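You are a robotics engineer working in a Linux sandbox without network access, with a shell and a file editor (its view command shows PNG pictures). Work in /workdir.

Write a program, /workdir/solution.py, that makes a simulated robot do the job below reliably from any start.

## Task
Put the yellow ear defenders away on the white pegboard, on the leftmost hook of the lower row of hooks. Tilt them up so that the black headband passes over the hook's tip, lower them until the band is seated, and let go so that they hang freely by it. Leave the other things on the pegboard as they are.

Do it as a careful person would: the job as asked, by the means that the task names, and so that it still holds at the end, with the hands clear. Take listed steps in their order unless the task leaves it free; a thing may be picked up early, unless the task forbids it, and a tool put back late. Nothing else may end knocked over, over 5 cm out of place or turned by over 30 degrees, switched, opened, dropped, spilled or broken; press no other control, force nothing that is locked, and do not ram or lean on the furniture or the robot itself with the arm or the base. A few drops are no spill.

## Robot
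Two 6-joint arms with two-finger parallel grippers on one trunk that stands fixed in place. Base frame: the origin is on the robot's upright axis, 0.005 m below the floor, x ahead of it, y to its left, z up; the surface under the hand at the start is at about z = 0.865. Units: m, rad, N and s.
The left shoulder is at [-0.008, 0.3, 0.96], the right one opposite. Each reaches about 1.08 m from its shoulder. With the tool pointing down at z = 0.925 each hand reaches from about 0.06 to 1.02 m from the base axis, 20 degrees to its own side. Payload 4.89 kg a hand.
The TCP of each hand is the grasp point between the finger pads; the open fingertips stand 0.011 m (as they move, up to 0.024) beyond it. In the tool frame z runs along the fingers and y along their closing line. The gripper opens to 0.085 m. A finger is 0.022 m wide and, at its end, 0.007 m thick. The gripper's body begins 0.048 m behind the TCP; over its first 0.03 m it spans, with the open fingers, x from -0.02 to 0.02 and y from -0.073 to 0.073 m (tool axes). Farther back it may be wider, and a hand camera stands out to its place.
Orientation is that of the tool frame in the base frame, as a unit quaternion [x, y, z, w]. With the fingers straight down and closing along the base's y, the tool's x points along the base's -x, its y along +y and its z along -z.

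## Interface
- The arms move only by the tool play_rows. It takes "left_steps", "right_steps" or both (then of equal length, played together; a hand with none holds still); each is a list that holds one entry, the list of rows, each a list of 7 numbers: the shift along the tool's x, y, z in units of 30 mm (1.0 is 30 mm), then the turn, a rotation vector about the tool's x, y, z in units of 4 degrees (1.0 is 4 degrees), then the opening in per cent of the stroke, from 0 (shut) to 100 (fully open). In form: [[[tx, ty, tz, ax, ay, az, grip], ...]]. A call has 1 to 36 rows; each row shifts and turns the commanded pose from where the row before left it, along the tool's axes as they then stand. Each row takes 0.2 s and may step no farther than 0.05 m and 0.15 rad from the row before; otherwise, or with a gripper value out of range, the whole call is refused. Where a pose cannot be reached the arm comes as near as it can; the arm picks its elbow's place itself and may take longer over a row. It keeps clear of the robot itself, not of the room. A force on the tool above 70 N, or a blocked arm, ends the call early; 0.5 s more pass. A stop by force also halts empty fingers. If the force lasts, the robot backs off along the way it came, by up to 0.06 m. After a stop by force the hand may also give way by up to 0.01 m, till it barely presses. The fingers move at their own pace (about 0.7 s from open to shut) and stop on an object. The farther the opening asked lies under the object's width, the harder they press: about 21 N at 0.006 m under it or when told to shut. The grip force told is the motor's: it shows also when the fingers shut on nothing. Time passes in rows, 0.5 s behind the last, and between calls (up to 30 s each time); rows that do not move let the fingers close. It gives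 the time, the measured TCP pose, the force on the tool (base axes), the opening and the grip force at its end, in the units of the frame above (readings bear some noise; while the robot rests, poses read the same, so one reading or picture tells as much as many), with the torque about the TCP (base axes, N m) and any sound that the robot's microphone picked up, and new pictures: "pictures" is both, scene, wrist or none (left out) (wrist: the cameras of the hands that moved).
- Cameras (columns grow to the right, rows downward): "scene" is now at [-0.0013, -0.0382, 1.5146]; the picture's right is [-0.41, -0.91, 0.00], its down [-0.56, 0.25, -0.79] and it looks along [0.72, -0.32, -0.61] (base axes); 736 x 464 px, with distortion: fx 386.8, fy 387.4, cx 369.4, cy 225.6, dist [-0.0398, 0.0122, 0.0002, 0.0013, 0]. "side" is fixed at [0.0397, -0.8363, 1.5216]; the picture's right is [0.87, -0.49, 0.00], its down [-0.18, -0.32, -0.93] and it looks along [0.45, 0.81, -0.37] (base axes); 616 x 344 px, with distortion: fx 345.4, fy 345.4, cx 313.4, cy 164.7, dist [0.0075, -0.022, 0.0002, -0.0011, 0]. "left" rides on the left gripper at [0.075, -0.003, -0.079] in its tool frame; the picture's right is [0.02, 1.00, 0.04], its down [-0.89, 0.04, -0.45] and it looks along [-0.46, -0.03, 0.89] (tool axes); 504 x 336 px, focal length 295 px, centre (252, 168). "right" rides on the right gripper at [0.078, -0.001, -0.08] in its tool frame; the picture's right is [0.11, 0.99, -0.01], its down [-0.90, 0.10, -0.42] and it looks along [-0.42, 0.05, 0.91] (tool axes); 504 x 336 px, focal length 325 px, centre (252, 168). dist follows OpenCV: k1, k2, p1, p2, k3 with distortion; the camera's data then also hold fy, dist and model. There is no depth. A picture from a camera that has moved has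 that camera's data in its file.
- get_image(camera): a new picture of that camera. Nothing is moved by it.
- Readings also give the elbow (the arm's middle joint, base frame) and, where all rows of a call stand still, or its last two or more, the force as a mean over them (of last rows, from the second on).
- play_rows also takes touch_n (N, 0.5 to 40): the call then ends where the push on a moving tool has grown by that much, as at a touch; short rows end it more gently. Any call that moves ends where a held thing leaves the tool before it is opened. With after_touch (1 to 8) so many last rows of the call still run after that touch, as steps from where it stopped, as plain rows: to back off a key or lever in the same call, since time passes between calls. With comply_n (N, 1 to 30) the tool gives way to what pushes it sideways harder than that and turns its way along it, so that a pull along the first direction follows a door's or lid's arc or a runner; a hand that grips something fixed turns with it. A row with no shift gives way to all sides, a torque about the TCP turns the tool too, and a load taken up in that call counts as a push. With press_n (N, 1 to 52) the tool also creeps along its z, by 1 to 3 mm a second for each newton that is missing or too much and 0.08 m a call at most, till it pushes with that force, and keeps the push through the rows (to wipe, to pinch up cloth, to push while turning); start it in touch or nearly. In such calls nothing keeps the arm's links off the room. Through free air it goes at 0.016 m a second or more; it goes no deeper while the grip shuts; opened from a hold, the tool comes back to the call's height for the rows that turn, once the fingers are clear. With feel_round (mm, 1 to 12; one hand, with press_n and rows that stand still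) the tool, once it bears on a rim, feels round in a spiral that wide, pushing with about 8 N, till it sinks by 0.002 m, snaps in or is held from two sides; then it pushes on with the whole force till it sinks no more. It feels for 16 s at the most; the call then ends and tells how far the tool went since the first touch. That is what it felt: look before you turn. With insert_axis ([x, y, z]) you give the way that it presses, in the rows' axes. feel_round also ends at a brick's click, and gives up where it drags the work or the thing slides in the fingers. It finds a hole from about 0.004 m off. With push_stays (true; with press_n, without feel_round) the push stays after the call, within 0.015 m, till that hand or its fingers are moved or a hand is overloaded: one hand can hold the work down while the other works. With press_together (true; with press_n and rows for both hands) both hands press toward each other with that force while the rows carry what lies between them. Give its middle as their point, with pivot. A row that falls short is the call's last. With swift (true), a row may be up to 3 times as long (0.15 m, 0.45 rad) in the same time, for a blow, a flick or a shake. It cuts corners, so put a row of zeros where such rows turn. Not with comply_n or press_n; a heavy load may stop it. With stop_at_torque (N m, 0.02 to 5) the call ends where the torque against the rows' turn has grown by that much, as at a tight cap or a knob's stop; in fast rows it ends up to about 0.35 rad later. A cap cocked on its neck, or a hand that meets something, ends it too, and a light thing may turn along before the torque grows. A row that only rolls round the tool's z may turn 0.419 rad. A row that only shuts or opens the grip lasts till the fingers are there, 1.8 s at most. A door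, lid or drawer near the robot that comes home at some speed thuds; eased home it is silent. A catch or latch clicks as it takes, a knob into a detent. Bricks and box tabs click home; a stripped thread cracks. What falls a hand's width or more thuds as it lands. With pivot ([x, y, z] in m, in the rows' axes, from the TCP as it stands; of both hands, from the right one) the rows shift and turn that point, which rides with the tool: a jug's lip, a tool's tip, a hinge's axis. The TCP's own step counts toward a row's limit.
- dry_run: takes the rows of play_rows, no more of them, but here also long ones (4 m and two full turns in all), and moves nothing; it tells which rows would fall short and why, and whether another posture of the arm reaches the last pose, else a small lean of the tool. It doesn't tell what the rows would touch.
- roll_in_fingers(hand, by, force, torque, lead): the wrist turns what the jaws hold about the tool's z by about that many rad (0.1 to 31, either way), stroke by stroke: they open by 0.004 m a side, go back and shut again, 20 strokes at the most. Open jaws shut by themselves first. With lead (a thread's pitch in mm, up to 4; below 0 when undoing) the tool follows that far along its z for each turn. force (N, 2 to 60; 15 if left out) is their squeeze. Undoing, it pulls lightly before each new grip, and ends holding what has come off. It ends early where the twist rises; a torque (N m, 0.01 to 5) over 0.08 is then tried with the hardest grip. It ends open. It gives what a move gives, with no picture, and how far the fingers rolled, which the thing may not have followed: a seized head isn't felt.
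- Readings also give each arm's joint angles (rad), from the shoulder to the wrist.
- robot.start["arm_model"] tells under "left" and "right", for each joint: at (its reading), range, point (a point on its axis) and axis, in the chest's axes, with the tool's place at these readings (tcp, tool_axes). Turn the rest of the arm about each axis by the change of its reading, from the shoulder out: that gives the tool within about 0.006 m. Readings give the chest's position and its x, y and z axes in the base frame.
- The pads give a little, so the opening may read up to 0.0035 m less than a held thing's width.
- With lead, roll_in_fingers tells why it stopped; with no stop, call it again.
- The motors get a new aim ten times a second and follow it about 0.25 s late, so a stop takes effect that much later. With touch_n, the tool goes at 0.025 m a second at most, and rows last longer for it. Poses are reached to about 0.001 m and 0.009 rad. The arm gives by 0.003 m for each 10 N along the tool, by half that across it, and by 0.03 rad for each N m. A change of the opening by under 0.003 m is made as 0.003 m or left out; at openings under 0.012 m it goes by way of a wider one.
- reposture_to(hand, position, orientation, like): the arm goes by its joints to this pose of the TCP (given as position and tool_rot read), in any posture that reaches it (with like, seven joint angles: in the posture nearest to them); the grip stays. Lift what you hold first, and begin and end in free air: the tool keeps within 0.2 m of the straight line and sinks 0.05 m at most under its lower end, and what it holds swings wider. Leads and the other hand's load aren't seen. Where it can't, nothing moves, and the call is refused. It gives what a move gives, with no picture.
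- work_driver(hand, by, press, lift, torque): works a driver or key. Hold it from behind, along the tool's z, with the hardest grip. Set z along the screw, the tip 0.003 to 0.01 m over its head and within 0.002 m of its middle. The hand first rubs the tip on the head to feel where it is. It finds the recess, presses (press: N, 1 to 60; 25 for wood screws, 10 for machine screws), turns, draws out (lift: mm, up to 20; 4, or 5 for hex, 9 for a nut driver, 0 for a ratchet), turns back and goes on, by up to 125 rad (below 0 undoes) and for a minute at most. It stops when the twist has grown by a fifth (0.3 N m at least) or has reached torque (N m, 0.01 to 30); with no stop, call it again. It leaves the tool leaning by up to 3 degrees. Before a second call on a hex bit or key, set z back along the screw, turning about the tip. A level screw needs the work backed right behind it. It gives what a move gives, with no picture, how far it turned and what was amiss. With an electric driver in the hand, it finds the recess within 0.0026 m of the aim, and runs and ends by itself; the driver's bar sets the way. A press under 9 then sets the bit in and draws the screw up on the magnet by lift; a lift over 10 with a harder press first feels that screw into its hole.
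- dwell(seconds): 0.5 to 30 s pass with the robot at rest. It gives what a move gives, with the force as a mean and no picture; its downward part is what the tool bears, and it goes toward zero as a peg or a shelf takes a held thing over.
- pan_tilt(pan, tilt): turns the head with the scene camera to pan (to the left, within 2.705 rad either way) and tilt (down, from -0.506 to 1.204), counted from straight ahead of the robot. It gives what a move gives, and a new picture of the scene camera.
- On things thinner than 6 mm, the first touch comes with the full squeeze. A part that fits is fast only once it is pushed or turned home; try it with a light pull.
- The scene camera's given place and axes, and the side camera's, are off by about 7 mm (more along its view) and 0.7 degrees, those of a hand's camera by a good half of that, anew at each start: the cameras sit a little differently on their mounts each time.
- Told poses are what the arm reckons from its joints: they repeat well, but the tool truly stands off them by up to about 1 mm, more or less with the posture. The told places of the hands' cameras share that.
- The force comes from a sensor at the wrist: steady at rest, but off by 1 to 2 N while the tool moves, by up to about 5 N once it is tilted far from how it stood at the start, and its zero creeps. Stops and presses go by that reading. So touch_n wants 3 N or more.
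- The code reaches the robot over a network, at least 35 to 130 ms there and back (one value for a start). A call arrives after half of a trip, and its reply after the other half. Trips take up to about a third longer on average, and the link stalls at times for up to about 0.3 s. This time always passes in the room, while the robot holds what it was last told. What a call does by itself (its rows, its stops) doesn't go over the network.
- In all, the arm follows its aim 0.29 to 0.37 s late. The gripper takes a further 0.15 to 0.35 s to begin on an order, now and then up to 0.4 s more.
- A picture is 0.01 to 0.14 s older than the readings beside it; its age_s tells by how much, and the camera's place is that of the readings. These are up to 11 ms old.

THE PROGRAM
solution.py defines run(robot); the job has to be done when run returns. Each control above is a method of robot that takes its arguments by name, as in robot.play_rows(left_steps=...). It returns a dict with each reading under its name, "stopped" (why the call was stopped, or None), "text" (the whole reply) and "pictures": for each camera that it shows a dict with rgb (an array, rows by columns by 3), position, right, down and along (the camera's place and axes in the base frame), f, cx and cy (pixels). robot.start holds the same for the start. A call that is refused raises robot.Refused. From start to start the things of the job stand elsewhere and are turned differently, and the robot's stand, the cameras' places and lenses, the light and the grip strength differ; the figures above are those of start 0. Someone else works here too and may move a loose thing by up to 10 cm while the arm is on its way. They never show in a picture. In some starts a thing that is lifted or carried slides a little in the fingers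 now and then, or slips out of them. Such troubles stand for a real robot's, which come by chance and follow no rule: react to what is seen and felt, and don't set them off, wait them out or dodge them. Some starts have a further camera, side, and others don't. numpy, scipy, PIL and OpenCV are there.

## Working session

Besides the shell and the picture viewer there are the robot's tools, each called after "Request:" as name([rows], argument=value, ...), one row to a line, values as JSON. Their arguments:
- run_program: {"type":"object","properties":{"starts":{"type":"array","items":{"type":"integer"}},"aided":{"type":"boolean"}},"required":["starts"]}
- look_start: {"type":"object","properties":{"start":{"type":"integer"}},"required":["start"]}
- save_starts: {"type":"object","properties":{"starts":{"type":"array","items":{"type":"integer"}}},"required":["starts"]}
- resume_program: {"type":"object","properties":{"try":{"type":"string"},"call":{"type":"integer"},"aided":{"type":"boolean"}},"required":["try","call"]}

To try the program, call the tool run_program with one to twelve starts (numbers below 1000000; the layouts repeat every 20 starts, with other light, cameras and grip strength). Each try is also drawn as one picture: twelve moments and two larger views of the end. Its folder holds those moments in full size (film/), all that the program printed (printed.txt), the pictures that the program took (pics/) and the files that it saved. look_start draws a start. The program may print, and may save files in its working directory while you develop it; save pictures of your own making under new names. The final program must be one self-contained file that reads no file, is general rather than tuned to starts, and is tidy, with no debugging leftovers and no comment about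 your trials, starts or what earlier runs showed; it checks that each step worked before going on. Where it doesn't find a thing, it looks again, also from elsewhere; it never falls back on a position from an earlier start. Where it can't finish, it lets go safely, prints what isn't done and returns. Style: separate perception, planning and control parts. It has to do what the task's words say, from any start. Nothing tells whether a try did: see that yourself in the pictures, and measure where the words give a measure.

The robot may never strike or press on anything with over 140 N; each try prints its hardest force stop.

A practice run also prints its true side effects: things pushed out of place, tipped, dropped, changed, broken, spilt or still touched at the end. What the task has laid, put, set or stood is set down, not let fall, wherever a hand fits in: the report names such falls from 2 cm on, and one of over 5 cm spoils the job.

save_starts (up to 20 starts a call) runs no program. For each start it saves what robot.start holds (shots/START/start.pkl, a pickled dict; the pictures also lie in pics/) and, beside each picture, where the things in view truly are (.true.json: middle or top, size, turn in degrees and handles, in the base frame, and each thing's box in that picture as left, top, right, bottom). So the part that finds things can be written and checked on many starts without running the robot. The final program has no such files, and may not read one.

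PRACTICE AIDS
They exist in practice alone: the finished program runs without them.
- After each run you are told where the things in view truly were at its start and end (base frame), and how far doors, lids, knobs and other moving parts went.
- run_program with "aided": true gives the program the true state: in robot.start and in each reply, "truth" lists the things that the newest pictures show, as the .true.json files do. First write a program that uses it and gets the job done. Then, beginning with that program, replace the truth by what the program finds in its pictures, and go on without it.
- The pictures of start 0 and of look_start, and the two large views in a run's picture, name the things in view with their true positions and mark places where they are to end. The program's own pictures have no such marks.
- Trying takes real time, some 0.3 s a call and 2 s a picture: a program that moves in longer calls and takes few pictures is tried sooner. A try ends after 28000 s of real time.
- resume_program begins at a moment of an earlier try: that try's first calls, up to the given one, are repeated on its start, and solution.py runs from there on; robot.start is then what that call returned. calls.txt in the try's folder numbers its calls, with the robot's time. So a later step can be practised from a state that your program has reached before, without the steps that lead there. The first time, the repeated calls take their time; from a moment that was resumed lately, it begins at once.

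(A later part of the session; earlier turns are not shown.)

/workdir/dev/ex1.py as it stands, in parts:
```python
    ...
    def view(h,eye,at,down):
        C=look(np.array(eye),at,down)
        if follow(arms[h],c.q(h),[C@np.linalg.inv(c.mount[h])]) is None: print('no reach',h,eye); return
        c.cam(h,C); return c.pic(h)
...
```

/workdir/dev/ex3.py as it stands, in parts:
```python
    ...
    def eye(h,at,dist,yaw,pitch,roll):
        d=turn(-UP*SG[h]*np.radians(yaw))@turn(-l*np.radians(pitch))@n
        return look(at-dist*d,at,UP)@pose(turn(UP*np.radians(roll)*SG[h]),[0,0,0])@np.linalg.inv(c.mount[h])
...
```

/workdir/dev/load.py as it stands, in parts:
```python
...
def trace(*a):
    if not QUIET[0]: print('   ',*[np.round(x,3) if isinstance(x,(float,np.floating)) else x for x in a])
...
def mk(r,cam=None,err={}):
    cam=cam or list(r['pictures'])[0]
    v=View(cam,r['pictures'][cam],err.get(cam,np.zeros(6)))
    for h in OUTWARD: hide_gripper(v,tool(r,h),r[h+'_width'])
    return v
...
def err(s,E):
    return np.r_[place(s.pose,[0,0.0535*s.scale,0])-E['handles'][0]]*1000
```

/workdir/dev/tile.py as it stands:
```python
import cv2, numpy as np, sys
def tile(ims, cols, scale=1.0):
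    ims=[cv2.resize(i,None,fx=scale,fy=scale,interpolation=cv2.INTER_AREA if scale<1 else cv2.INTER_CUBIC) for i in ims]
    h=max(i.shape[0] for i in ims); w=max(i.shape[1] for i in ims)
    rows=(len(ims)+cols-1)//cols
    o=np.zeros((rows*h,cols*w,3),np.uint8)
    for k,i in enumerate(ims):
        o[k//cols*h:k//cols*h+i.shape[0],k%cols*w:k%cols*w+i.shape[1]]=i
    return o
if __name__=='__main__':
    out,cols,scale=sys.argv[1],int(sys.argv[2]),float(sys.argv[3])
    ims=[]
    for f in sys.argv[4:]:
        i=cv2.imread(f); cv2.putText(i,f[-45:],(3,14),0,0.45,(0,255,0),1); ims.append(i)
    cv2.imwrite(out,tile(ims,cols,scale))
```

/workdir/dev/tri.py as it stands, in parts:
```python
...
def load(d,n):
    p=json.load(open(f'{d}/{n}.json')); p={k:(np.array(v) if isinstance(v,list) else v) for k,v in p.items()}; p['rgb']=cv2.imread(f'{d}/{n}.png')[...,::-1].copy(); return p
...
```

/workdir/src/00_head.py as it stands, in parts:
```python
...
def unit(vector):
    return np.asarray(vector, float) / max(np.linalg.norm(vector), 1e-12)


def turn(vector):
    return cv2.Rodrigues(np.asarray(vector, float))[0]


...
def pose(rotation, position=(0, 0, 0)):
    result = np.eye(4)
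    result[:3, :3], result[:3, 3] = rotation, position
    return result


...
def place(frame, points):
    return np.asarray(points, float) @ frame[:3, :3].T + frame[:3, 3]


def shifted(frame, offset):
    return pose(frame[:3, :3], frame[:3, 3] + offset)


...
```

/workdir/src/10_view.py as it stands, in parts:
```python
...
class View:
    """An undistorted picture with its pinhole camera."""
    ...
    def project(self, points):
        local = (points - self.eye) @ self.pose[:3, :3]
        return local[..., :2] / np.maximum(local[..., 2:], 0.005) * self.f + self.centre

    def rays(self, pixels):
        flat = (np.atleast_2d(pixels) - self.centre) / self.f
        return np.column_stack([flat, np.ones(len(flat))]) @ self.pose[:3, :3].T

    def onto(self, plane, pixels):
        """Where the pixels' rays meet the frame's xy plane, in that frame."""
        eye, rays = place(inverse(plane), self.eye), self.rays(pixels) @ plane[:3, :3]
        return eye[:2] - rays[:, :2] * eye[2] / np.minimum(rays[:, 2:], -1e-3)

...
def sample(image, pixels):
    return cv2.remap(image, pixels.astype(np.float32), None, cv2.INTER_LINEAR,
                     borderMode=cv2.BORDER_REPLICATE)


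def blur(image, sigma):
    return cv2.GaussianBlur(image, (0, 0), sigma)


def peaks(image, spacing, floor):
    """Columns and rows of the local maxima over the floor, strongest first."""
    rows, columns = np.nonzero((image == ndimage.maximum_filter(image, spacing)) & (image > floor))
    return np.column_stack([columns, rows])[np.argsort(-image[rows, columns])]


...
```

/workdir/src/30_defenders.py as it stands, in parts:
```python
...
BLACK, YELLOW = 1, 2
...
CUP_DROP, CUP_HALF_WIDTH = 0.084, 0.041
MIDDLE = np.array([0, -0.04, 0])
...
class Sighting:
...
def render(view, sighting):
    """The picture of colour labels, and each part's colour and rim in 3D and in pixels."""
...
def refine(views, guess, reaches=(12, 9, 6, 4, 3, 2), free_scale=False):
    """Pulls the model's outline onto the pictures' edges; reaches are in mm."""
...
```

```bash
cd /workdir && cat src/25_hook.py src/30_defenders.py
```

```text
def wire_evidence(views, board):
    """A function that tells what share of the views has a thin dark line at board points."""
    kernel = cv2.getStructuringElement(cv2.MORPH_ELLIPSE, (11, 11))
    maps = []
    for view in views:
        lines = np.tanh(cv2.morphologyEx(blur(view.shade, 0.8), cv2.MORPH_BLACKHAT, kernel) / 0.2)
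        pixels = np.indices(lines.shape)[::-1].reshape(2, -1).T
        cells = view.onto(board.pose, pixels) / board.pitch
        off_holes = np.linalg.norm(cells - np.round(cells), axis=1).reshape(lines.shape) > 0.22
        maps.append((view, lines, (off_holes & (view.hidden == 0)).astype(np.float32)))

    def evidence(points):
        total, count = 0, 0
        for view, lines, usable in maps:
            pixels = view.project(place(board.pose, points))
            weight = view.shows(pixels) * sample(usable, pixels)
            total, count = total + weight * sample(lines, pixels), count + weight
        return total / np.maximum(count, 3)

    return evidence


def find_hook(views, board):
    """The leftmost hook of the lowest row, or None.

    A prong is a lone wire that all views see standing out from one point of the board.
    """
    evidence = wire_evidence(views, board)
    outward = np.array([0, 0.06, 1])
    roots = board_grid([-0.02, -0.02], board.size * [0.5, 1], 0.0015)
    score = np.mean([evidence(roots + out * outward) ** 2
                     for out in np.arange(0.02, 0.046, 0.003)], axis=0)
    score -= cv2.dilate(score, cv2.circle(np.zeros((13, 13), np.uint8), (6, 6), 6, 1))
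    prongs = np.array([roots[row, column] for column, row in peaks(score, 9, 0.24)])
    trace("prongs", [(*(roots[r, c, :2] * 1000).round().tolist(), round(float(score[r, c]), 2)) for c, r in peaks(score, 9, 0.05)[:7]])  # DEV
    if not len(prongs):
        return None
    lower_row = prongs[prongs[:, 1] < prongs[:, 1].min() + 0.04]
    leftmost = lower_row[lower_row[:, 0].argmin()]
    prongs = prongs[(abs(prongs - leftmost) < [0.045, 0.005, 1]).all(axis=1)]

    def upturned_end(length, angle):
        run = np.arange(0.002, 0.03, 0.001)[:, None] * (turn(-X * angle) @ Z)
        gain = np.cumsum(evidence(prongs[:, None] + length * outward + run).mean(axis=0) - 0.5)
        return gain.max(), length, run[gain.argmax()]

    gain, length, tip = max((upturned_end(length, angle) for length in np.arange(0.03, 0.12, 0.002)
                             for angle in np.arange(45, 91, 9) * DEG), key=lambda end: end[0])
    trace("hook", len(prongs), gain, length * 1000, tip * 1000)  # DEV
    if gain < 2:
        return None
    return Hook(board.pose @ pose(np.eye(3), prongs.mean(axis=0) + Y * outward * length / 2), length, tip[1])


# --------------------------------------------------------------------------
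# Perception: the ear defenders
# --------------------------------------------------------------------------
# Their frame lies at the centre of the band's arc, with y toward its crown
# and x from cup to cup. Sizes are nominal: a common scale is fitted.

BLACK, YELLOW = 1, 2
BAND_RADIUS, BAND_HALF_WIDTH, BAND_HALF_THICKNESS = 0.053, 0.0165, 0.0036
CUP_DROP, CUP_HALF_WIDTH = 0.084, 0.041
MIDDLE = np.array([0, -0.04, 0])
RESTING_TILT = -10 * DEG


def defender_parts():
    """Colour and corners of convex parts: two cushions and shells, then the band."""
    oval = np.linspace(0, 2 * np.pi, 32, endpoint=False)
    rings = {BLACK: [(13.2, 38.2, 34.1), (15.8, 46.9, 39.6), (19.1, 49.4, 41.2), (27.7, 49, 40)],
             YELLOW: [(27.7, 49, 40), (31.9, 49.8, 40.7), (48.9, 44.1, 36.8),
                      (54.6, 38.5, 30.4), (61.7, 22.2, 17.1), (62.8, 5, 5)]}
    parts = [(colour, np.array([(side * x, long * np.cos(a), wide * np.sin(a))
                                for x, long, wide in rings[colour] for a in oval]) / 1000
              - CUP_DROP * Y) for side in (-1, 1) for colour in rings]
    angles = np.array([*range(10, 110, 10), 106, 111, 114])
    angles = np.concatenate([-angles[::-1], [0], angles])
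    taper = np.interp(abs(angles), [95, 106, 114], [1, 0.92, 0.45])
    profile = [(sy * y, sz * z) for y, z in ((1, 0.75), (0.45, 1)) for sy in (-1, 1) for sz in (-1, 1)]
    cuts = [np.array([(0, BAND_RADIUS + y * BAND_HALF_THICKNESS, z * BAND_HALF_WIDTH * width)
                      for y, z in profile]) @ turn(Z * angle * DEG)
            for angle, width in zip(angles, taper)]
    return parts + [(BLACK, np.vstack(pair)) for pair in zip(cuts, cuts[1:])]


PARTS = defender_parts()
SURFACE = np.vstack([corners for _, corners in PARTS])


@dataclass
class Sighting:
    pose: np.ndarray
    scale: float = 1.0
    quality: float = 0.0  # share of the outline that the pictures confirm

    @property
    def middle(self):
        return place(self.pose, MIDDLE * self.scale)

    @property
    def surface(self):
        return place(self.pose, SURFACE * self.scale)


def gripper_parts(opening):
    """Corners of convex parts that enclose the fingers and the palm, in the tool frame."""
    tip, gap = 0.024 - 0.013 * (opening / 0.085) ** 2, opening / 2
    cuts = [(tip, 0.012, gap, gap + 0.009), (tip - 0.036, 0.012, gap, gap + 0.014),
            (tip - 0.045, 0.02, gap, gap + 0.018), (-0.06, 0.02, 0, gap + 0.04),
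            (-0.14, 0.04, 0, 0.05)]
    return [np.array([(sign * half, side * y, z) for z, half, *span in pair
                      for y in span for sign in (-1, 1)])
            for pair in zip(cuts, cuts[1:]) for side in (-1, 1)]


def hide_gripper(view, tool, opening):
    for corners in gripper_parts(opening):
        points = place(tool, corners)
        if ((points - view.eye) @ view.pose[:3, 2]).min() > 0.02:
            fill_hull(view.hidden, view.project(points), 255)


def render(view, sighting):
    """The picture of colour labels, and each part's colour and rim in 3D and in pixels."""
    eye = place(inverse(sighting.pose), view.eye) / sighting.scale
    cups = sorted(PARTS[:4], key=lambda part: -abs(part[1][:, 0] - eye[0]).min())
    labels, rims = np.zeros_like(view.hidden), []
    for colour, corners in cups + PARTS[4:] if eye[1] > -0.03 else PARTS[4:] + cups:
        pixels = view.project(place(sighting.pose, corners * sighting.scale))
        hull = fill_hull(labels, pixels, colour)
        rims.append((colour, corners[hull], pixels[hull]))
    return labels, rims


def outline(view, sighting):
    """Model points on the visible outline, their pixels, normals and colours on both sides."""
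    labels, rims = render(view, sighting)
    ends = [np.column_stack([corners, pixels]) for _, corners, pixels in rims]
    starts = np.vstack(ends)
    edges = np.vstack([np.roll(rim, -1, axis=0) for rim in ends]) - starts
    colours = np.concatenate([np.full(len(corners), colour) for colour, corners, _ in rims])
    lengths = np.linalg.norm(edges[:, 3:], axis=1)
    counts = np.where(lengths > 1.5, np.minimum(lengths // 10 + 1, 8), 0).astype(int)
    which = np.repeat(np.arange(len(edges)), counts)
    along = (np.arange(len(which)) - (np.cumsum(counts) - counts)[which] + 0.5) / counts[which]
    points, pixels = np.split(starts[which] + along[:, None] * edges[which], [3], axis=1)
    normals = edges[which, :2:-1] * [1, -1] / lengths[which, None]

    def beside(image, distance):
        column, row = np.clip(np.round(pixels + distance * normals), 0, view.size - 1).astype(int).T
        return image[row, column]

    inside, outside = beside(labels, -1.5), beside(labels, 2)
    visible = ((inside == colours[which]) & (outside != inside) & view.shows(pixels, 4)
               & (beside(view.hidden, -3) == 0) & (beside(view.hidden, 3) == 0))
    return [values[visible] for values in (points, pixels, normals, inside, outside)]


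def match_outline(view, sighting, reach):
    """Searches across the outline, up to reach (m), for edges of the right colours."""
    points, pixels, normals, inside, outside = outline(view, sighting)
    if not len(points):
        return None
    zoom = view.f / np.linalg.norm(place(sighting.pose, points) - view.eye, axis=1)
    span = np.maximum(reach * zoom, 2.5)[:, None]
    offsets = np.arange(-np.ceil(span.max()) - 1, np.ceil(span.max()) + 1.1, 0.5)
    across = pixels[:, None] + offsets[:, None] * normals[:, None]
    darkness, yellowness = sample(view.darkness, across), sample(view.yellowness, across)
    profile = np.where((inside == BLACK)[:, None], darkness,
                       np.where((outside == BLACK)[:, None], -darkness, yellowness))
    offsets = offsets[2:-2]
    fall = (profile[:, :-4] - profile[:, 4:]) * (abs(offsets) <= span)
    best = (fall * np.exp(-0.5 * (offsets / span) ** 2)).argmax(axis=1)
    strength = np.clip((fall[np.arange(len(best)), best] - 0.1) / 0.3, 0, 1)
    noise = np.maximum(1.0, 0.0005 * zoom)
    return points, pixels + offsets[best, None] * normals, normals / noise[:, None], strength


def refine(views, guess, reaches=(12, 9, 6, 4, 3, 2), free_scale=False):
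    """Pulls the model's outline onto the pictures' edges; reaches are in mm."""
    def changed(x):
        return Sighting(nudged(guess.pose, x), guess.scale + x[6])

    def misses(sighting):
        return np.concatenate([
            ((view.project(place(sighting.pose, points * sighting.scale)) - edge) * normals).sum(axis=1)
            for view, (points, edge, normals, _) in matches])

    def residuals(x):
        miss = misses(changed(x)) / softness
        robust = np.sign(miss) * np.sqrt(np.log1p(miss ** 2)) * strength
        return np.concatenate([robust, x / spread])

    spread = np.array([0.01] * 3 + [0.15] * 3 + [0.02 if free_scale else 1e-6])
    for reach in reaches:
        matches = [(view, match_outline(view, guess, reach / 1000)) for view in views]
        matches = [(view, match) for view, match in matches if match]
        if sum(len(match[0]) for _, match in matches) < 30:
            return Sighting(guess.pose, guess.scale)
        strength, softness = np.concatenate([match[3] for _, match in matches]), reach / 2
        guess = changed(least_squares(residuals, np.zeros(7), x_scale=spread, max_nfev=8).x)
    guess.quality = float(np.mean((abs(misses(guess)) < 1.5) * strength))
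    return guess
```

```bash
cd /workdir && cat dev/base.py dev/ex3.py dev/load.py
```

```text
import numpy as np, cv2, pickle
from scipy.spatial.transform import Rotation as Rot
UP=np.array([0,0,1.0])
def unit(v):
    v=np.asarray(v,float); return v/np.linalg.norm(v)
def turn(v): return cv2.Rodrigues(np.asarray(v,float))[0]
def turn_of(R): return Rot.from_matrix(R).as_rotvec()
def pose(R,p):
    T=np.eye(4); T[:3,:3]=R; T[:3,3]=p; return T
class Arm:
    def __init__(s,start,hand):
        m=start['arm_model'][hand]; k=[0,1,3,4,5,6]
        A=np.array(start['chest axes']).T; o=np.array(start['chest position'])
        s.at=np.array(m['at'])[k]; s.range=np.array(m['range'])[k]
        s.point=np.array(m['point'])[k]@A.T+o; s.axis=np.array([unit(A@np.array(m['axis'][i])) for i in k])
        s.tool=pose(Rot.from_matrix(A@np.array(m['tool_axes']).T).as_matrix(),A@np.array(m['tcp'])+o)
    def fk(s,q):
        R=np.eye(3); t=np.zeros(3); P=[];X=[]
        for i in range(6):
            P.append(R@s.point[i]+t); X.append(R@s.axis[i])
            Q=turn(s.axis[i]*(q[i]-s.at[i])); t=t+R@(s.point[i]-Q@s.point[i]); R=R@Q
        return pose(R,t)@s.tool,np.array(P),np.array(X)
    def ik(s,T,q,n=30):
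        q=np.array(q,float)
        for _ in range(n):
            F,P,X=s.fk(q); e=np.r_[T[:3,3]-F[:3,3],0.3*turn_of(T[:3,:3]@F[:3,:3].T)]
            if np.linalg.norm(e)<2e-4: return q
            J=np.r_[np.cross(X,F[:3,3]-P).T,0.3*X.T]
            d=J.T@np.linalg.solve(J@J.T+1e-5*np.eye(6),e); q+=d*min(1,0.4/np.abs(d).max())
        return None
def between(A,B,t): return pose(A[:3,:3]@turn(t*turn_of(A[:3,:3].T@B[:3,:3])),A[:3,3]+t*(B[:3,3]-A[:3,3]))
def tool(r,h): return pose(Rot.from_quat(r[h+'_tool_rot']).as_matrix(),r[h+'_position'])
def campose(p): return pose(np.c_[p['right'],p['down'],p['along']],p['position'])
def look(eye,at,down):
    z=unit(np.array(at)-eye); x=unit(np.cross(down,z)); return pose(np.c_[x,np.cross(z,x),z],eye)
def follow(arm,q,Ts):
    for B in Ts:
        A=arm.fk(q)[0]
        for t in np.linspace(0,1,25)[1:]:
            q=arm.ik(between(A,B,t),q)
            if q is None or (q<arm.range[:,0]).any() or (q>arm.range[:,1]).any(): return None
    return q
class Ctl:
    def __init__(s,robot):
        s.robot=robot; s.r=robot.start; s.grip={'left':100,'right':100}; s.log=[]
        s.mount={h:np.linalg.inv(tool(s.r,h))@campose(s.r['pictures'][h]) for h in ('left','right') if h in s.r['pictures']}
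        for h in s.mount: s.mount[h][:3,:3]=Rot.from_matrix(s.mount[h][:3,:3]).as_matrix()
    def q(s,h): return np.array(s.r[h+'_joint angles'])[[0,1,3,4,5,6]]
    def move(s,h,B,step=0.04,ang=0.12,**k):
        A=tool(s.r,h)
        n=int(np.ceil(max(np.linalg.norm(B[:3,3]-A[:3,3])/step,np.linalg.norm(turn_of(A[:3,:3].T@B[:3,:3]))/ang,1)))
        rows=[];P=A
        for i in range(1,n+1):
            Q=between(A,B,i/n); D=np.linalg.inv(P)@Q; P=Q
            rows.append([*map(float,D[:3,3]/0.03),*map(float,turn_of(D[:3,:3])/np.radians(4)),s.grip[h]])
        for i in range(0,n,36):
            s.r=s.robot.play_rows(**{h+'_steps':[rows[i:i+36]]},**k)
            if s.r['stopped']: break
        E=tool(s.r,h)
        print(h,'err mm',np.round((E[:3,3]-B[:3,3])*1000,1),'deg',np.round(np.degrees(turn_of(E[:3,:3]@B[:3,:3].T)),2),s.r['stopped'],'F',s.r[h+'_contact_force'],'M',s.r[h+'_moment'],'w',s.r[h+'_width'],s.r[h+'_grasp_force'],s.q(h))
        return s.r
    def jaws(s,h,g):
        s.grip[h]=g; s.r=s.robot.play_rows(**{h+'_steps':[[[0,0,0,0,0,0,g]]*3]}); print('jaws',s.r[h+'_width'],s.r[h+'_grasp_force'],s.r[h+'_contact_force'],s.r[h+'_moment'],s.r['stopped'])
    def cam(s,h,C,**k): return s.move(h,C@np.linalg.inv(s.mount[h]),**k)
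    def pic(s,c):
        r=s.robot.get_image(camera=c); s.log.append((c,r,{k:v for k,v in s.r.items() if k!='pictures'})); return r
    def save(s): pickle.dump(s.log,open('log.pkl','wb'))
def thing(r,n):
    return ([t for t in r['truth'] if n in t['name']] or [None])[0]
def grasp(side,th,lean,depth=0.007):
    th=np.radians(th); r=np.array([side*np.sin(th),np.cos(th),0]); t=np.array([side*np.cos(th),-np.sin(th),0])
    z=-UP*np.cos(np.radians(lean))-t*np.sin(np.radians(lean)); y=np.cross(-UP,t); x=np.cross(y,z)
    return pose(np.c_[x,y,z],r*0.053-depth*z)
def shift(T,d): return pose(T[:3,:3],T[:3,3]+d)
def route(arm,q,A,B,step=0.04,ang=0.12):
    ax=np.cross(A[:3,2],B[:3,2]); sw=ax/max(np.linalg.norm(ax),1e-9)*np.arctan2(np.linalg.norm(ax),A[:3,2]@B[:3,2])
    tw=turn_of((turn(sw)@A[:3,:3]).T@B[:3,:3])[2]; d=B[:3,3]-A[:3,3]
    for w in (tw,tw-np.sign(tw)*2*np.pi):
        n=int(np.ceil(max(np.linalg.norm(d)/step,np.hypot(w,np.linalg.norm(sw))/ang,1)))
        P=[pose(turn(sw*t)@A[:3,:3]@turn(UP*w*t),A[:3,3]+t*d) for t in np.arange(1,n+1)/n]; k=q
        for T in P:
            k=arm.ik(T,k)
            if k is None or (k<arm.range[:,0]+0.05).any() or (k>arm.range[:,1]-0.05).any(): break
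        else: return P,k
    return None,None
def run(robot):
    c=Ctl(robot); E=thing(robot.start,'ear'); Hk=thing(robot.start,'hook'); H=np.array(Hk['top'])
    arms={h:Arm(robot.start,h) for h in ('left','right')}; SG={'left':1,'right':-1}; log={'start':robot.start}
    def go(h,B,step=0.04,ang=0.12,**k):
        A=tool(c.r,h); P,_=route(arms[h],c.q(h),A,B,step,ang)
        if P is None: print('NO ROUTE',h,B[:3,3]); return False
        rows=[]
        for Q in P:
            D=np.linalg.inv(A)@Q; A=Q; rows.append([*map(float,D[:3,3]/0.03),*map(float,turn_of(D[:3,:3])/np.radians(4)),c.grip[h]])
        for i in range(0,len(rows),36):
            c.r=robot.play_rows(**{h+'_steps':[rows[i:i+36]]},**k)
            extra=c.r['text'].split('head pan')[1].split('\n')[1:]
            if extra: print(c.r['clock'],extra)
            if c.r['stopped']: print('STOP',c.r['stopped'][:150]); return False
        e=np.linalg.norm(tool(c.r,h)[:3,3]-B[:3,3])
        if e>0.004: print('SHORT',h,e)
        return True
    def pic(tag,cam):
        r=robot.get_image(camera=cam); log[tag]=dict(c.r,**{k:r[k] for k in ('pictures','truth')}); return r
    def ear(tag,cam,h=None):
        E=thing(pic(tag,cam),'ear')
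        if E and h:
            T=np.linalg.inv(tool(c.r,h)); f=lambda p:np.round((T@[*p,1])[:3]*1000).astype(int)
            print(tag,c.r['clock'],'in tool',f(E['centre']),f(E['handles'][0]),'w',c.r[h+'_width'],c.r[h+'_grasp_force'],E['tilt'],E['centre'])
        return E
    def lying(E):
        R=turn(UP*np.radians(E['yaw']))@turn([-np.radians(10),0,0]); return pose(R,np.array(E['handles'][0])-0.0535*R[:,1])
    DOWN=np.diag([-1.,1,-1]); park={h:pose(DOWN,[0.33,0.6*SG[h],1.38]) for h in SG}
    for h in SG: go(h,park[h])
    log['board']=robot.pan_tilt(pan=0.0,tilt=0.2)
    a=np.radians(Hk['yaw']+90); n=np.array([np.cos(a),np.sin(a),0]); l=np.cross(UP,n)
    def eye(h,at,dist,yaw,pitch,roll):
        d=turn(-UP*SG[h]*np.radians(yaw))@turn(-l*np.radians(pitch))@n
        return look(at-dist*d,at,UP)@pose(turn(UP*np.radians(roll)*SG[h]),[0,0,0])@np.linalg.inv(c.mount[h])
    for h in SG:
        for i,v in enumerate([(0.38,5,30,25),(0.33,42,25,0),(0.33,28,0,-30)]):
            go(h,eye(h,H+0.03*n-0.02*l,*v)); pic(f'survey_{h}{i}',h)
        go(h,park[h])
    log['bench']=robot.pan_tilt(pan=0.0,tilt=0.85); E=thing(log['bench'],'ear')
    Rh=turn(l*np.radians(8))@np.c_[-l,UP,-n]; Oh=pose(Rh,H+0.003*n+0.038*UP-0.053*Rh[:,1])
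    def plan(O,hands):
        for th,lean in ((85,0),(70,0),(55,20)):
            for h,side in (('left',-1),('right',1),('left',1),('right',-1)):
                if h not in hands: continue
                G=grasp(side,th,lean); T=O@G; C=T@c.mount[h]; mid=(O@[0,-0.04,0,1])[:3]
                hover=shift(T,mid-0.27*C[:3,2]-C[:3,3]); flat=pose(np.c_[-l,n,UP],np.r_[(H-0.45*n)[:2],O[2,3]+0.15])@G
                W=[hover,shift(T,-0.085*T[:3,2]),T,shift(T,0.12*UP),flat,shift(Oh@G,-0.3*n-0.05*UP),shift(Oh@G,-0.075*n),Oh@G,shift(Oh@G,0.015*n)]
                q=c.q(h); A=tool(c.r,h)
                for B in W:
                    P,q=route(arms[h],q,A,B,0.08,0.3); A=B
                    if P is None: break
                else: print('plan',h,side,th,lean); return h,W
    h,W=plan(lying(E),SG); o='left' if h=='right' else 'right'
    c.grip[h]=42
    for k in range(3):
        go(h,W[0]); E2=ear(f'hover{k}',h) or ear('x','scene')
        if E2['centre']==E['centre']:
            go(h,W[1]); E2=ear(f'pre{k}',h) or ear('x','scene')
            if E2['centre']==E['centre']: break
        print('MOVED',k,list(log)[-2:],E['centre'],E2['centre'],E['yaw'],E2['yaw']); E=E2; h,W=plan(lying(E),[h])
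    def rest():
        go(h,W[2],touch_n=6); ear('at',h,h); c.jaws(h,0); ear('shut',h,h)
        for tag,B in zip(('lift','flat','up'),W[3:6]):
            if not go(h,B,0.03,0.1): return
            ear(tag,h,h)
        go(o,eye(o,H-0.02*n-0.03*UP,0.35,48,12,0))
        if not go(h,W[6],0.03): return
        ear('front',h,h); pic('front_o',o)
        if not go(h,W[7],touch_n=4): return
        ear('in',h,h); pic('in_o',o)
        go(h,shift(W[7],-0.03*UP),0.003,touch_n=3); ear('down',h,h); pic('down_o',o)
        c.jaws(h,28); ear('open',h,h); T=tool(c.r,h); go(h,shift(T,-0.07*T[:3,2]),0.01); go(h,W[5]); pic('end',h); pic('end_o',o)
        return True
    if not rest():
        robot.dwell(seconds=2); print(ear('dropped','scene',h))
    pickle.dump(log,open('log.pkl','wb'))
import glob,pickle,numpy as np,json,time,sys
np.set_printoptions(suppress=True,precision=2,linewidth=200)
QUIET=[False]
def trace(*a):
    if not QUIET[0]: print('   ',*[np.round(x,3) if isinstance(x,(float,np.floating)) else x for x in a])
for _f in sorted(glob.glob('/workdir/src/[0-9]*.py')): exec(compile(open(_f).read(),_f,'exec'))
from tile import tile
def thing(r,n): return ([t for t in r['truth'] if n in t['name']] or [None])[0]
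def tool(r,h): return pose(Rotation.from_quat(r[h+'_tool_rot']).as_matrix(),r[h+'_position'])
def mk(r,cam=None,err={}):
    cam=cam or list(r['pictures'])[0]
    v=View(cam,r['pictures'][cam],err.get(cam,np.zeros(6)))
    for h in OUTWARD: hide_gripper(v,tool(r,h),r[h+'_width'])
    return v
def overlay(v,s,text=''):
    im=np.ascontiguousarray(np.clip(v.rgb[...,::-1],0,255).astype(np.uint8))
    im[cv2.morphologyEx(v.hidden,cv2.MORPH_GRADIENT,np.ones((2,2)))>0]=(0,0,255)
    if s is not None:
        _,px,_,ins,_=outline(v,s)
        for p,c in zip(px,ins): cv2.circle(im,tuple(np.round(p).astype(int)),1,(0,255,0) if c==1 else (255,0,0),-1)
    cv2.putText(im,text,(4,18),0,0.6,(0,255,255),2); return im
def err(s,E):
    return np.r_[place(s.pose,[0,0.0535*s.scale,0])-E['handles'][0]]*1000
```

```bash
cd /workdir && cat dev/t2.py; echo ------; cat dev/t3.py; echo -----; cat dev/tile.py; ls shots/0 shots/0/pics; cat shots/0/pics/*scene*.true.json | head -c 2500
```

```text
from load import *
ims=[]
for s in (1,2,3,5,6,7):
    L=pickle.load(open(f'../runs/005_start{s}/log.pkl','rb')); H=thing(L['start'],'hook')
    t=time.time(); b=find_board(mk(L['board']))
    views=[mk(L[f'survey_{h}{i}']) for h in OUTWARD for i in range(3)]
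    b,e=calibrate(views,b); hk=find_hook(views,b); print(s,place(inverse(hk.pose),H['top'])*1000,time.time()-t)
    E=thing(L['hover0'],'ear'); R=turn(Z*E['yaw']*DEG)@turn(X*RESTING_TILT); g=Sighting(pose(R,E['handles'][0]-0.0535*R[:,1]))
    V=[mk(L[k],err=e) for k in ('hover0','pre0')]
    for VV,fs in ((V[:1],False),(V[1:],False),(V,False),(V,True)):
        f=refine(VV,g,free_scale=fs); D=inverse(g.pose)@f.pose; print('  lying',D[:3,3]*1000,turn_of(D[:3,:3])/DEG,round(f.scale,3),round(f.quality,2))
    f=refine(V,g)
    if s in (1,7): ims+=[overlay(v,f) for v in V]
cv2.imwrite('a.png',tile(ims,2,1.5))
------
from load import *
src=open('../src/20_board.py').read()
src=src.replace("x[15:].reshape(-1, 2)","x[15:27].reshape(-1, 2)").replace("x = np.zeros(15 + 2 * len(views))","x = np.zeros(33); F=[(v.f,v.centre) for v in views]")
src=src.replace("        plane = nudged(board.pose","        for v,(f,c) in zip(views,F): k=27+3*(v.camera=='right'); v.f=f*(1+x[k]); v.centre=c+x[k+1:k+3]\n        plane = nudged(board.pose")
src=src.replace("x[:15] / spread, *slack","x[:15] / spread, x[27:]/np.array([.02,CS,CS]*2),*slack").replace("fit.x[:15] / spread)  # DEV","fit.x[:15] / spread, fit.x[27:]*([100,1,1]*2))")
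exec(src)
for CS in (0.01,5):
  for s in (1,2,3,5,6,7):
    L=pickle.load(open(f'../runs/005_start{s}/log.pkl','rb')); H=thing(L['start'],'hook')
    b=find_board(View('scene',L['board']['pictures']['scene']))
    views=[View(h,L[f'survey_{h}{i}']['pictures'][h]) for h in OUTWARD for i in range(3)]
    b,e=calibrate(views,b); print('   ',place(inverse(b.pose),H['top'])[2:]*1000)
-----
import cv2, numpy as np, sys
def tile(ims, cols, scale=1.0):
    ims=[cv2.resize(i,None,fx=scale,fy=scale,interpolation=cv2.INTER_AREA if scale<1 else cv2.INTER_CUBIC) for i in ims]
    h=max(i.shape[0] for i in ims); w=max(i.shape[1] for i in ims)
    rows=(len(ims)+cols-1)//cols
    o=np.zeros((rows*h,cols*w,3),np.uint8)
    for k,i in enumerate(ims):
        o[k//cols*h:k//cols*h+i.shape[0],k%cols*w:k%cols*w+i.shape[1]]=i
    return o
if __name__=='__main__':
    out,cols,scale=sys.argv[1],int(sys.argv[2]),float(sys.argv[3])
    ims=[]
    for f in sys.argv[4:]:
        i=cv2.imread(f); cv2.putText(i,f[-45:],(3,14),0,0.45,(0,255,0),1); ims.append(i)
    cv2.imwrite(out,tile(ims,cols,scale))
shots/0:
pics
start.pkl

shots/0/pics:
000_left.json
000_left.png
000_left.true.json
000_right.json
000_right.png
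000_right.true.json
000_scene.json
000_scene.png
000_scene.true.json
000_side.json
000_side.png
000_side.true.json
{"time_s": 0.0, "things": [{"name": "ear defenders", "centre": [0.392, -0.265, 0.906], "size": [0.126, 0.191, 0.082], "yaw": -14.0, "tilt": 0, "foot_top_z": [0.865, 0.947], "handles": [[0.414, -0.178, 0.882]], "box": [339, 293, 444, 369]}, {"name": "bottom left pegboard hook", "top": [0.918, 0.017, 1.327], "size": [0.006, 0.025], "yaw": -90.0}]}
```

```bash
cd /workdir && python dev/tile.py dev/a.png 4 0.6 $(for i in $(seq 0 19); do ls shots/$i/pics/*scene*.png; done) && echo ok
```

```text
ok
```

View /workdir/dev/a.png

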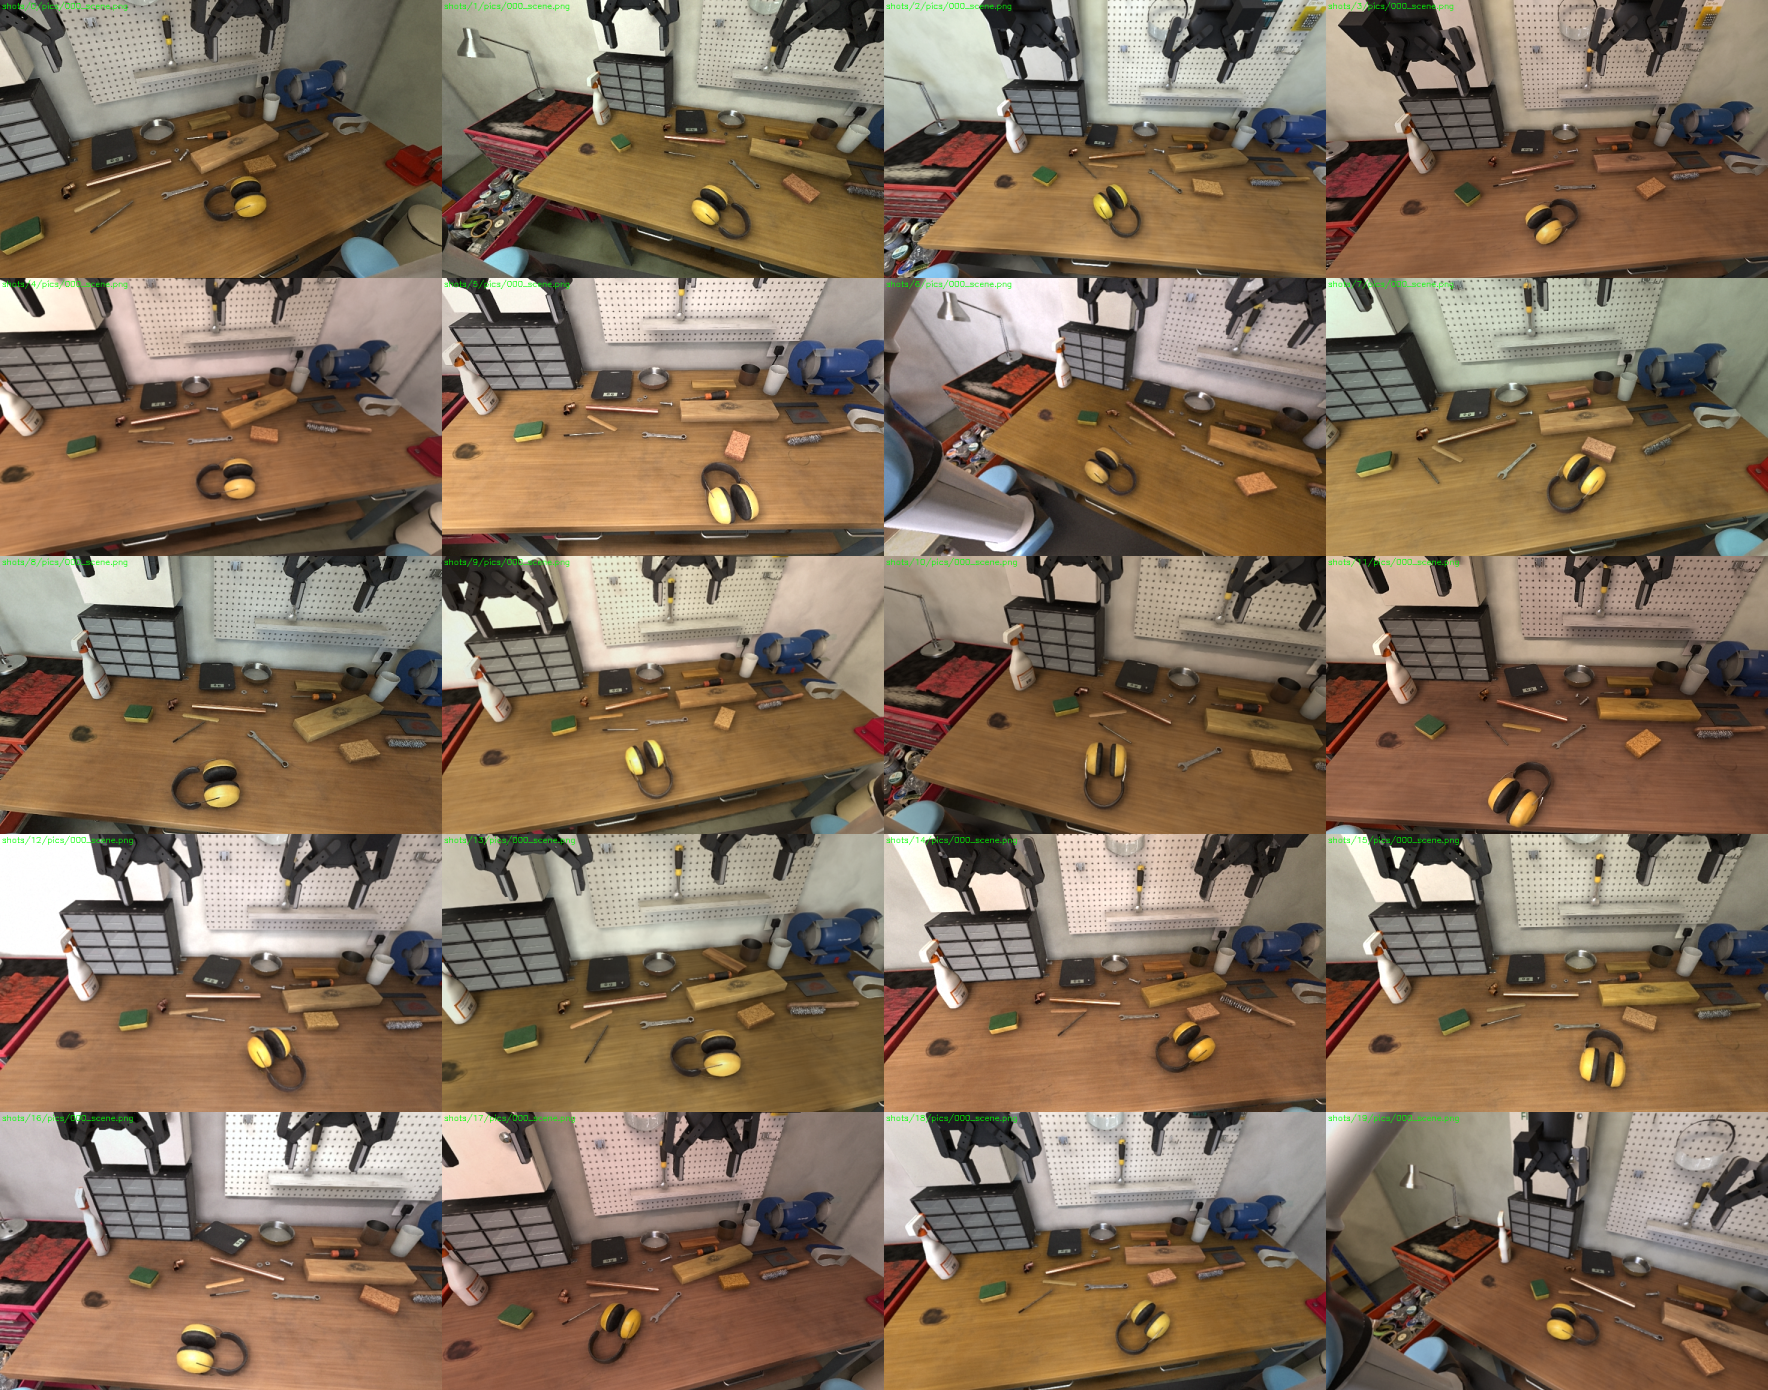

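```bash
cd /workdir && for s in 1 2 3 5 6 7; do echo == $s; grep -E "^(plan|shut|lift|flat|up|front|in|down|STOP|jaws)" runs/005_start$s/printed.txt | cut -c1-150; done
```

```text
== 1
plan right 1 85 0
jaws 0.0104 41.8 [0.0, 0.3, -0.3] [-0.03, 0.05, 0.0] None
shut 50.1 in tool [38 56 -1] [-53  48   7] w 0.0104 41.8 0 [0.348, -0.095, 0.9]
lift 51.9 in tool [39 57 -1] [-54  48   7] w 0.0104 41.8 0 [0.349, -0.095, 1.02]
flat 56.9 in tool [38 56 -1] [-54  47   7] w 0.0104 41.9 10 [0.514, 0.024, 1.045]
up 60.7 in tool [38 56  0] [-54  47   8] w 0.0104 42.1 91 [0.684, 0.004, 1.218]
front 68.1 in tool [38 56 -1] [-54  47   8] w 0.0104 41.9 92 [0.906, -0.023, 1.268]
in 71.9 in tool [38 56 -1] [-54  47   8] w 0.0104 42.2 92 [0.981, -0.033, 1.269]
down 74.9 in tool [38 56 -1] [-54  48   7] w 0.0104 41.7 92 [0.981, -0.033, 1.239]
jaws 0.0243 0.1 [0.3, 0.9, 1.2] [0.09, 0.14, -0.1] None
== 2
plan left -1 85 0
jaws 0.0106 38.2 [0.9, 0.2, 0.1] [-0.02, 0.04, -0.06] None
shut 48.6 in tool [ 38 -56  -1] [-54 -47   7] w 0.0106 38.2 0 [0.347, 0.012, 0.911]
lift 50.3 in tool [ 35 -57  27] [-50 -44 -11] w 0.0112 37.6 29 [0.346, 0.015, 1.002]
STOP stopped in row 7 (left hand): the held thing left the tool; the commanded pose is now the measured one
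== 3
plan left -1 85 0
jaws 0.0105 37.1 [0.3, 0.3, 0.5] [0.01, -0.01, 0.0] None
shut 46.2 in tool [ 39 -57  -1] [-53 -47   8] w 0.0105 37.1 0 [0.375, 0.003, 0.906]
lift 47.7 in tool [ 39 -57  -1] [-53 -47   7] w 0.0105 37.0 0 [0.374, 0.003, 1.026]
flat 50.6 in tool [ 39 -56  -1] [-53 -47   7] w 0.0105 36.8 9 [0.449, 0.049, 1.049]
up 54.3 in tool [ 39 -57  -1] [-54 -47   8] w 0.0105 36.6 91 [0.62, 0.062, 1.225]
front 61.6 in tool [ 39 -57  -2] [-54 -48   7] w 0.0105 36.7 91 [0.845, 0.076, 1.274]
in 65.3 in tool [ 38 -57  -1] [-53 -47   7] w 0.0105 37.2 91 [0.919, 0.081, 1.276]
down 68.2 in tool [ 38 -57  -2] [-54 -48   7] w 0.0105 36.9 92 [0.919, 0.081, 1.246]
jaws 0.0235 0.0 [1.5, -0.5, 0.1] [0.04, 0.03, 0.03] None
== 5
plan left -1 85 0
jaws 0.0104 28.8 [0.4, -0.5, 1.4] [0.08, -0.02, 0.01] None
shut 49.6 in tool [ 38 -56  -1] [-54 -47   6] w 0.0104 28.8 0 [0.349, -0.166, 0.904]
lift 51.4 in tool [ 38 -57  -2] [-54 -47   6] w 0.0104 28.8 1 [0.349, -0.166, 1.024]
flat 54.9 in tool [ 39 -56  -2] [-53 -47   6] w 0.0104 29.0 10 [0.477, 0.188, 1.047]
up 58.7 in tool [ 40 -57   1] [-53 -48   2] w 0.0104 29.1 96 [0.647, 0.2, 1.222]
front 66.9 in tool [ 40 -56   1] [-53 -47   2] w 0.0104 28.7 96 [0.872, 0.217, 1.271]
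in 70.8 in tool [ 40 -56   2] [-53 -47   3] w 0.0104 29.1 96 [0.948, 0.222, 1.272]
STOP stopped in row 11 (left hand): the force on the tool changed by as much as was asked; the commanded pose now lies on the row's line, as far along
down 74.3 in tool [ 39 -56   1] [-53 -47   3] w 0.0104 29.1 95 [0.949, 0.222, 1.243]
jaws 0.0237 0.2 [-2.0, 1.6, -1.9] [-0.04, -0.39, -0.36] None
== 6
plan left -1 85 0
jaws 0.0104 32.1 [-0.5, 1.2, 1.5] [-0.18, -0.16, -0.06] None
shut 48.0 in tool [ 39 -56  -1] [-53 -47   8] w 0.0104 32.1 0 [0.286, 0.148, 0.896]
lift 49.6 in tool [ 39 -57   2] [-53 -47   5] w 0.0104 31.4 3 [0.285, 0.148, 1.013]
flat 54.1 in tool [ 39 -56   2] [-53 -47   4] w 0.0104 31.9 13 [0.43, 0.067, 1.036]
up 57.9 in tool [ 39 -57   2] [-53 -47   5] w 0.0104 32.3 95 [0.603, 0.07, 1.216]
front 64.6 in tool [ 39 -56   2] [-53 -47   4] w 0.0104 31.9 95 [0.829, 0.073, 1.265]
in 68.6 in tool [ 39 -56   1] [-53 -47   5] w 0.0104 31.7 95 [0.904, 0.075, 1.265]
down 71.7 in tool [ 39 -56   2] [-53 -47   4] w 0.0104 31.8 95 [0.903, 0.076, 1.236]
jaws 0.0237 0.0 [-3.3, 3.1, 3.6] [-0.05, 0.37, -0.4] None
== 7
plan left -1 85 0
jaws 0.0105 22.2 [0.2, 1.6, 0.6] [-0.11, 0.06, 0.07] None
shut 49.4 in tool [ 39 -56  -1] [-53 -46   7] w 0.0105 22.2 0 [0.364, -0.169, 0.9]
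lift 51.1 in tool [ 38 -56   0] [-54 -47   8] w 0.0105 21.8 1 [0.365, -0.169, 1.018]
flat 56.2 in tool [ 38 -57   3] [-54 -47   4] w 0.0105 22.5 15 [0.483, 0.146, 1.039]
up 59.9 in tool [ 39 -57   3] [-54 -48   4] w 0.0105 21.5 96 [0.66, 0.13, 1.218]
front 66.5 in tool [ 39 -57   3] [-54 -48   5] w 0.0105 22.0 96 [0.882, 0.109, 1.269]
in 70.3 in tool [ 39 -57   3] [-53 -48   4] w 0.0105 22.1 96 [0.958, 0.105, 1.267]
down 73.0 in tool [ 39 -56   2] [-54 -48   4] w 0.0105 21.5 96 [0.957, 0.104, 1.239]
jaws 0.0238 0.0 [2.6, 4.0, 0.5] [-0.09, 0.18, -0.59] None
```

```bash
cd /workdir && cat > src/35_search.py <<'EOF'
def close_up(view, target, size=150, resolution=0.0025):
    """The view as if the camera were turned to the target and zoomed to a set resolution."""
    along = unit(target - view.eye)
    right = unit(np.cross(view.pose[:3, 1], along))
    down = np.cross(along, right)
    rows, columns = (np.indices((size, size))[..., None] - size / 2) * resolution
    return View(view.camera, dict(
        rgb=sample(view.rgb, view.project(target + columns * right + rows * down)),
        position=view.eye, right=right, down=down, along=along,
        f=np.linalg.norm(target - view.eye) / resolution, cx=size / 2, cy=size / 2))


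def match_colours(view, sighting):
    """Slides the model level across the picture; returns the best likeness and that sighting."""
    labels = render(view, sighting)[0]
    x, y, width, height = cv2.boundingRect(cv2.dilate(labels, np.ones((7, 7))))
    patch = labels[y:y + height, x:x + width]
    likeness = sum(cv2.matchTemplate(image, blur(np.float32(patch == colour), 1), cv2.TM_CCOEFF_NORMED)
                   for image, colour in ((view.darkness, BLACK), (view.yellowness, YELLOW)))
    _, best, _, corner = cv2.minMaxLoc(likeness)
    pixel = view.project(sighting.middle) + corner - [x, y]
    offset = view.onto(pose(np.eye(3), sighting.middle), pixel)[0]
    return best / 2, Sighting(shifted(sighting.pose, [*offset, 0]), sighting.scale)


def best_of(sightings):
    return max(sightings, key=lambda sighting: sighting.quality, default=Sighting(np.eye(4)))


def find_resting(view, level):
    """Searches the whole picture for the defenders at rest on a top of about this height."""
    plane = pose(np.eye(3), Z * (level + CUP_HALF_WIDTH))
    span = round(0.04 * view.f * -view.pose[2, 2] / (view.eye[2] - plane[2, 3]))
    yellow_by_black = sum(ndimage.maximum_filter(blur(image, span / 10), span)
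                          for image in (view.yellowness, view.darkness))
    spots = peaks(blur(yellow_by_black, span / 3), 2 * span, -np.inf)
    spots = spots[view.rays(spots)[:, 2] < -0.4][:8]
    matches = []
    for point in view.onto(plane, spots):
        near = close_up(view, place(plane, [*point, 0]))
        for attitude, height in RESTING_WAYS:
            turned = (turn(Z * yaw * DEG) @ attitude for yaw in range(0, 360, 15))
            guesses = (Sighting(pose(axes, [*point, level + height] - axes @ MIDDLE)) for axes in turned)
            matches.append(max((match_colours(near, guess) for guess in guesses), key=lambda m: m[0]))
    matches.sort(key=lambda match: -match[0])
    trace("likeness", [round(m[0], 2) for m in matches[:5]])  # DEV
    return best_of(refine([view], guess) for likeness, guess in matches[:3] if likeness > 0.45)


EOF
python - <<'EOF'
import re
s=open('/workdir/src/30_defenders.py').read()
s=s.replace("RESTING_TILT = -10 * DEG\n","FLAT, ON_A_CUP = turn(X * -10 * DEG), turn(X * -4 * DEG) @ turn(Y * 90 * DEG)\nRESTING_WAYS = (FLAT, 0.033), (ON_A_CUP, 0.06)  # attitude, and height of the middle\n")
open('/workdir/src/30_defenders.py','w').write(s)
EOF
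cat > dev/t4.py <<'EOF'
from load import *
ims=[]
for s in range(20):
    r=pickle.load(open(f'../shots/{s}/start.pkl','rb')); E=[t for t in json.load(open(f'../shots/{s}/pics/000_scene.true.json'))['things'] if 'ear' in t['name']][0]
    v=mk(r,'scene'); t=time.time(); f=find_resting(v,0.865)
    print(s,err(f,E),round(f.quality,2),'yaw',round((np.degrees(np.arctan2(-f.pose[0,1],f.pose[1,1]))-E['yaw']+180)%360-180,1),'tilt',np.degrees(np.arcsin(f.pose[2,:2])),round(time.time()-t,1))
EOF
cd dev && python t4.py
```

```text
    likeness [0.76, 0.53, 0.53, 0.5, 0.5]
0 [7.86 5.53 8.49] 0.97 yaw -0.9 tilt [ 0.88 -9.24] 0.7
    likeness [0.71, 0.48, 0.47, 0.46, 0.46]
1 [ -7.35 -16.02   6.87] 0.99 yaw 0.1 tilt [-0.3  -9.25] 0.7
    likeness [0.72, 0.51, 0.5, 0.5, 0.48]
2 [-8.72 -3.2   1.91] 1.0 yaw -0.8 tilt [ -0.21 -10.14] 0.7
    likeness [0.72, 0.71, 0.56, 0.52, 0.51]
3 [-1.36  7.55 -5.38] 0.99 yaw 1.7 tilt [ -0.19 -10.43] 0.7
    likeness [0.52, 0.52, 0.5, 0.5, 0.5]
4 [-253.72  469.28   -6.53] 0.26 yaw 108.9 tilt [  1.22 -15.72] 0.7
    likeness [0.51, 0.5, 0.5, 0.49, 0.49]
5 [ 847.8  -667.24   32.73] 0.32 yaw -57.3 tilt [-13.11   1.31] 0.7
    likeness [0.58, 0.55, 0.51, 0.5, 0.49]
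6 [ 7.84 14.71  3.25] 0.92 yaw 0.9 tilt [-0.81 -9.27] 0.7
    likeness [0.52, 0.51, 0.51, 0.5, 0.49]
7 [ 693.87 -980.63   22.28] 0.24 yaw -40.3 tilt [-0.49  0.24] 0.7
    likeness [0.71, 0.71, 0.71, 0.54, 0.53]
8 [-18.55   3.59   7.55] 0.99 yaw -0.3 tilt [-0.55 -8.27] 0.7
    likeness [0.59, 0.57, 0.57, 0.53, 0.52]
9 [-1.99 -2.38 -1.97] 0.98 yaw 1.4 tilt [  0.44 -10.16] 0.7
    likeness [0.61, 0.51, 0.51, 0.48, 0.45]
10 [ 4.55 10.06 -7.74] 0.91 yaw -0.1 tilt [ 0.83 -8.09] 0.7
    likeness [0.72, 0.63, 0.59, 0.57, 0.5]
11 [-8.03  3.91  2.18] 0.97 yaw 1.0 tilt [  0.11 -10.47] 0.7
    likeness [0.73, 0.52, 0.51, 0.51, 0.5]
12 [-10.55   0.96  -5.71] 0.98 yaw 0.3 tilt [ 0.64 -9.5 ] 0.7
    likeness [0.72, 0.57, 0.55, 0.5, 0.49]
13 [-6.77 -2.64  5.76] 0.99 yaw -0.9 tilt [-1.13 -8.91] 0.7
    likeness [0.74, 0.74, 0.5, 0.5, 0.5]
14 [-4.63 -2.71 -4.56] 0.99 yaw -0.1 tilt [-0.28 -9.54] 0.7
    likeness [0.69, 0.56, 0.56, 0.55, 0.49]
15 [-3.27 -3.89 -2.15] 0.99 yaw 0.6 tilt [-0.38 -9.58] 0.7
    likeness [0.75, 0.75, 0.57, 0.52, 0.51]
16 [10.91 -6.58  7.77] 1.0 yaw -0.3 tilt [-0.9  -9.67] 0.7
    likeness [0.77, 0.76, 0.56, 0.53, 0.53]
17 [ 0.07 -5.76  1.85] 0.99 yaw -0.9 tilt [  0.4  -10.09] 0.7
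    likeness [0.59, 0.56, 0.5, 0.5, 0.5]
18 [-2.26 10.96 -8.  ] 0.98 yaw 1.4 tilt [ 0.66 -7.24] 0.7
    likeness [0.73, 0.53, 0.51, 0.51, 0.49]
19 [-2.48 11.83  3.5 ] 0.99 yaw 1.1 tilt [  0.01 -10.17] 0.7
```

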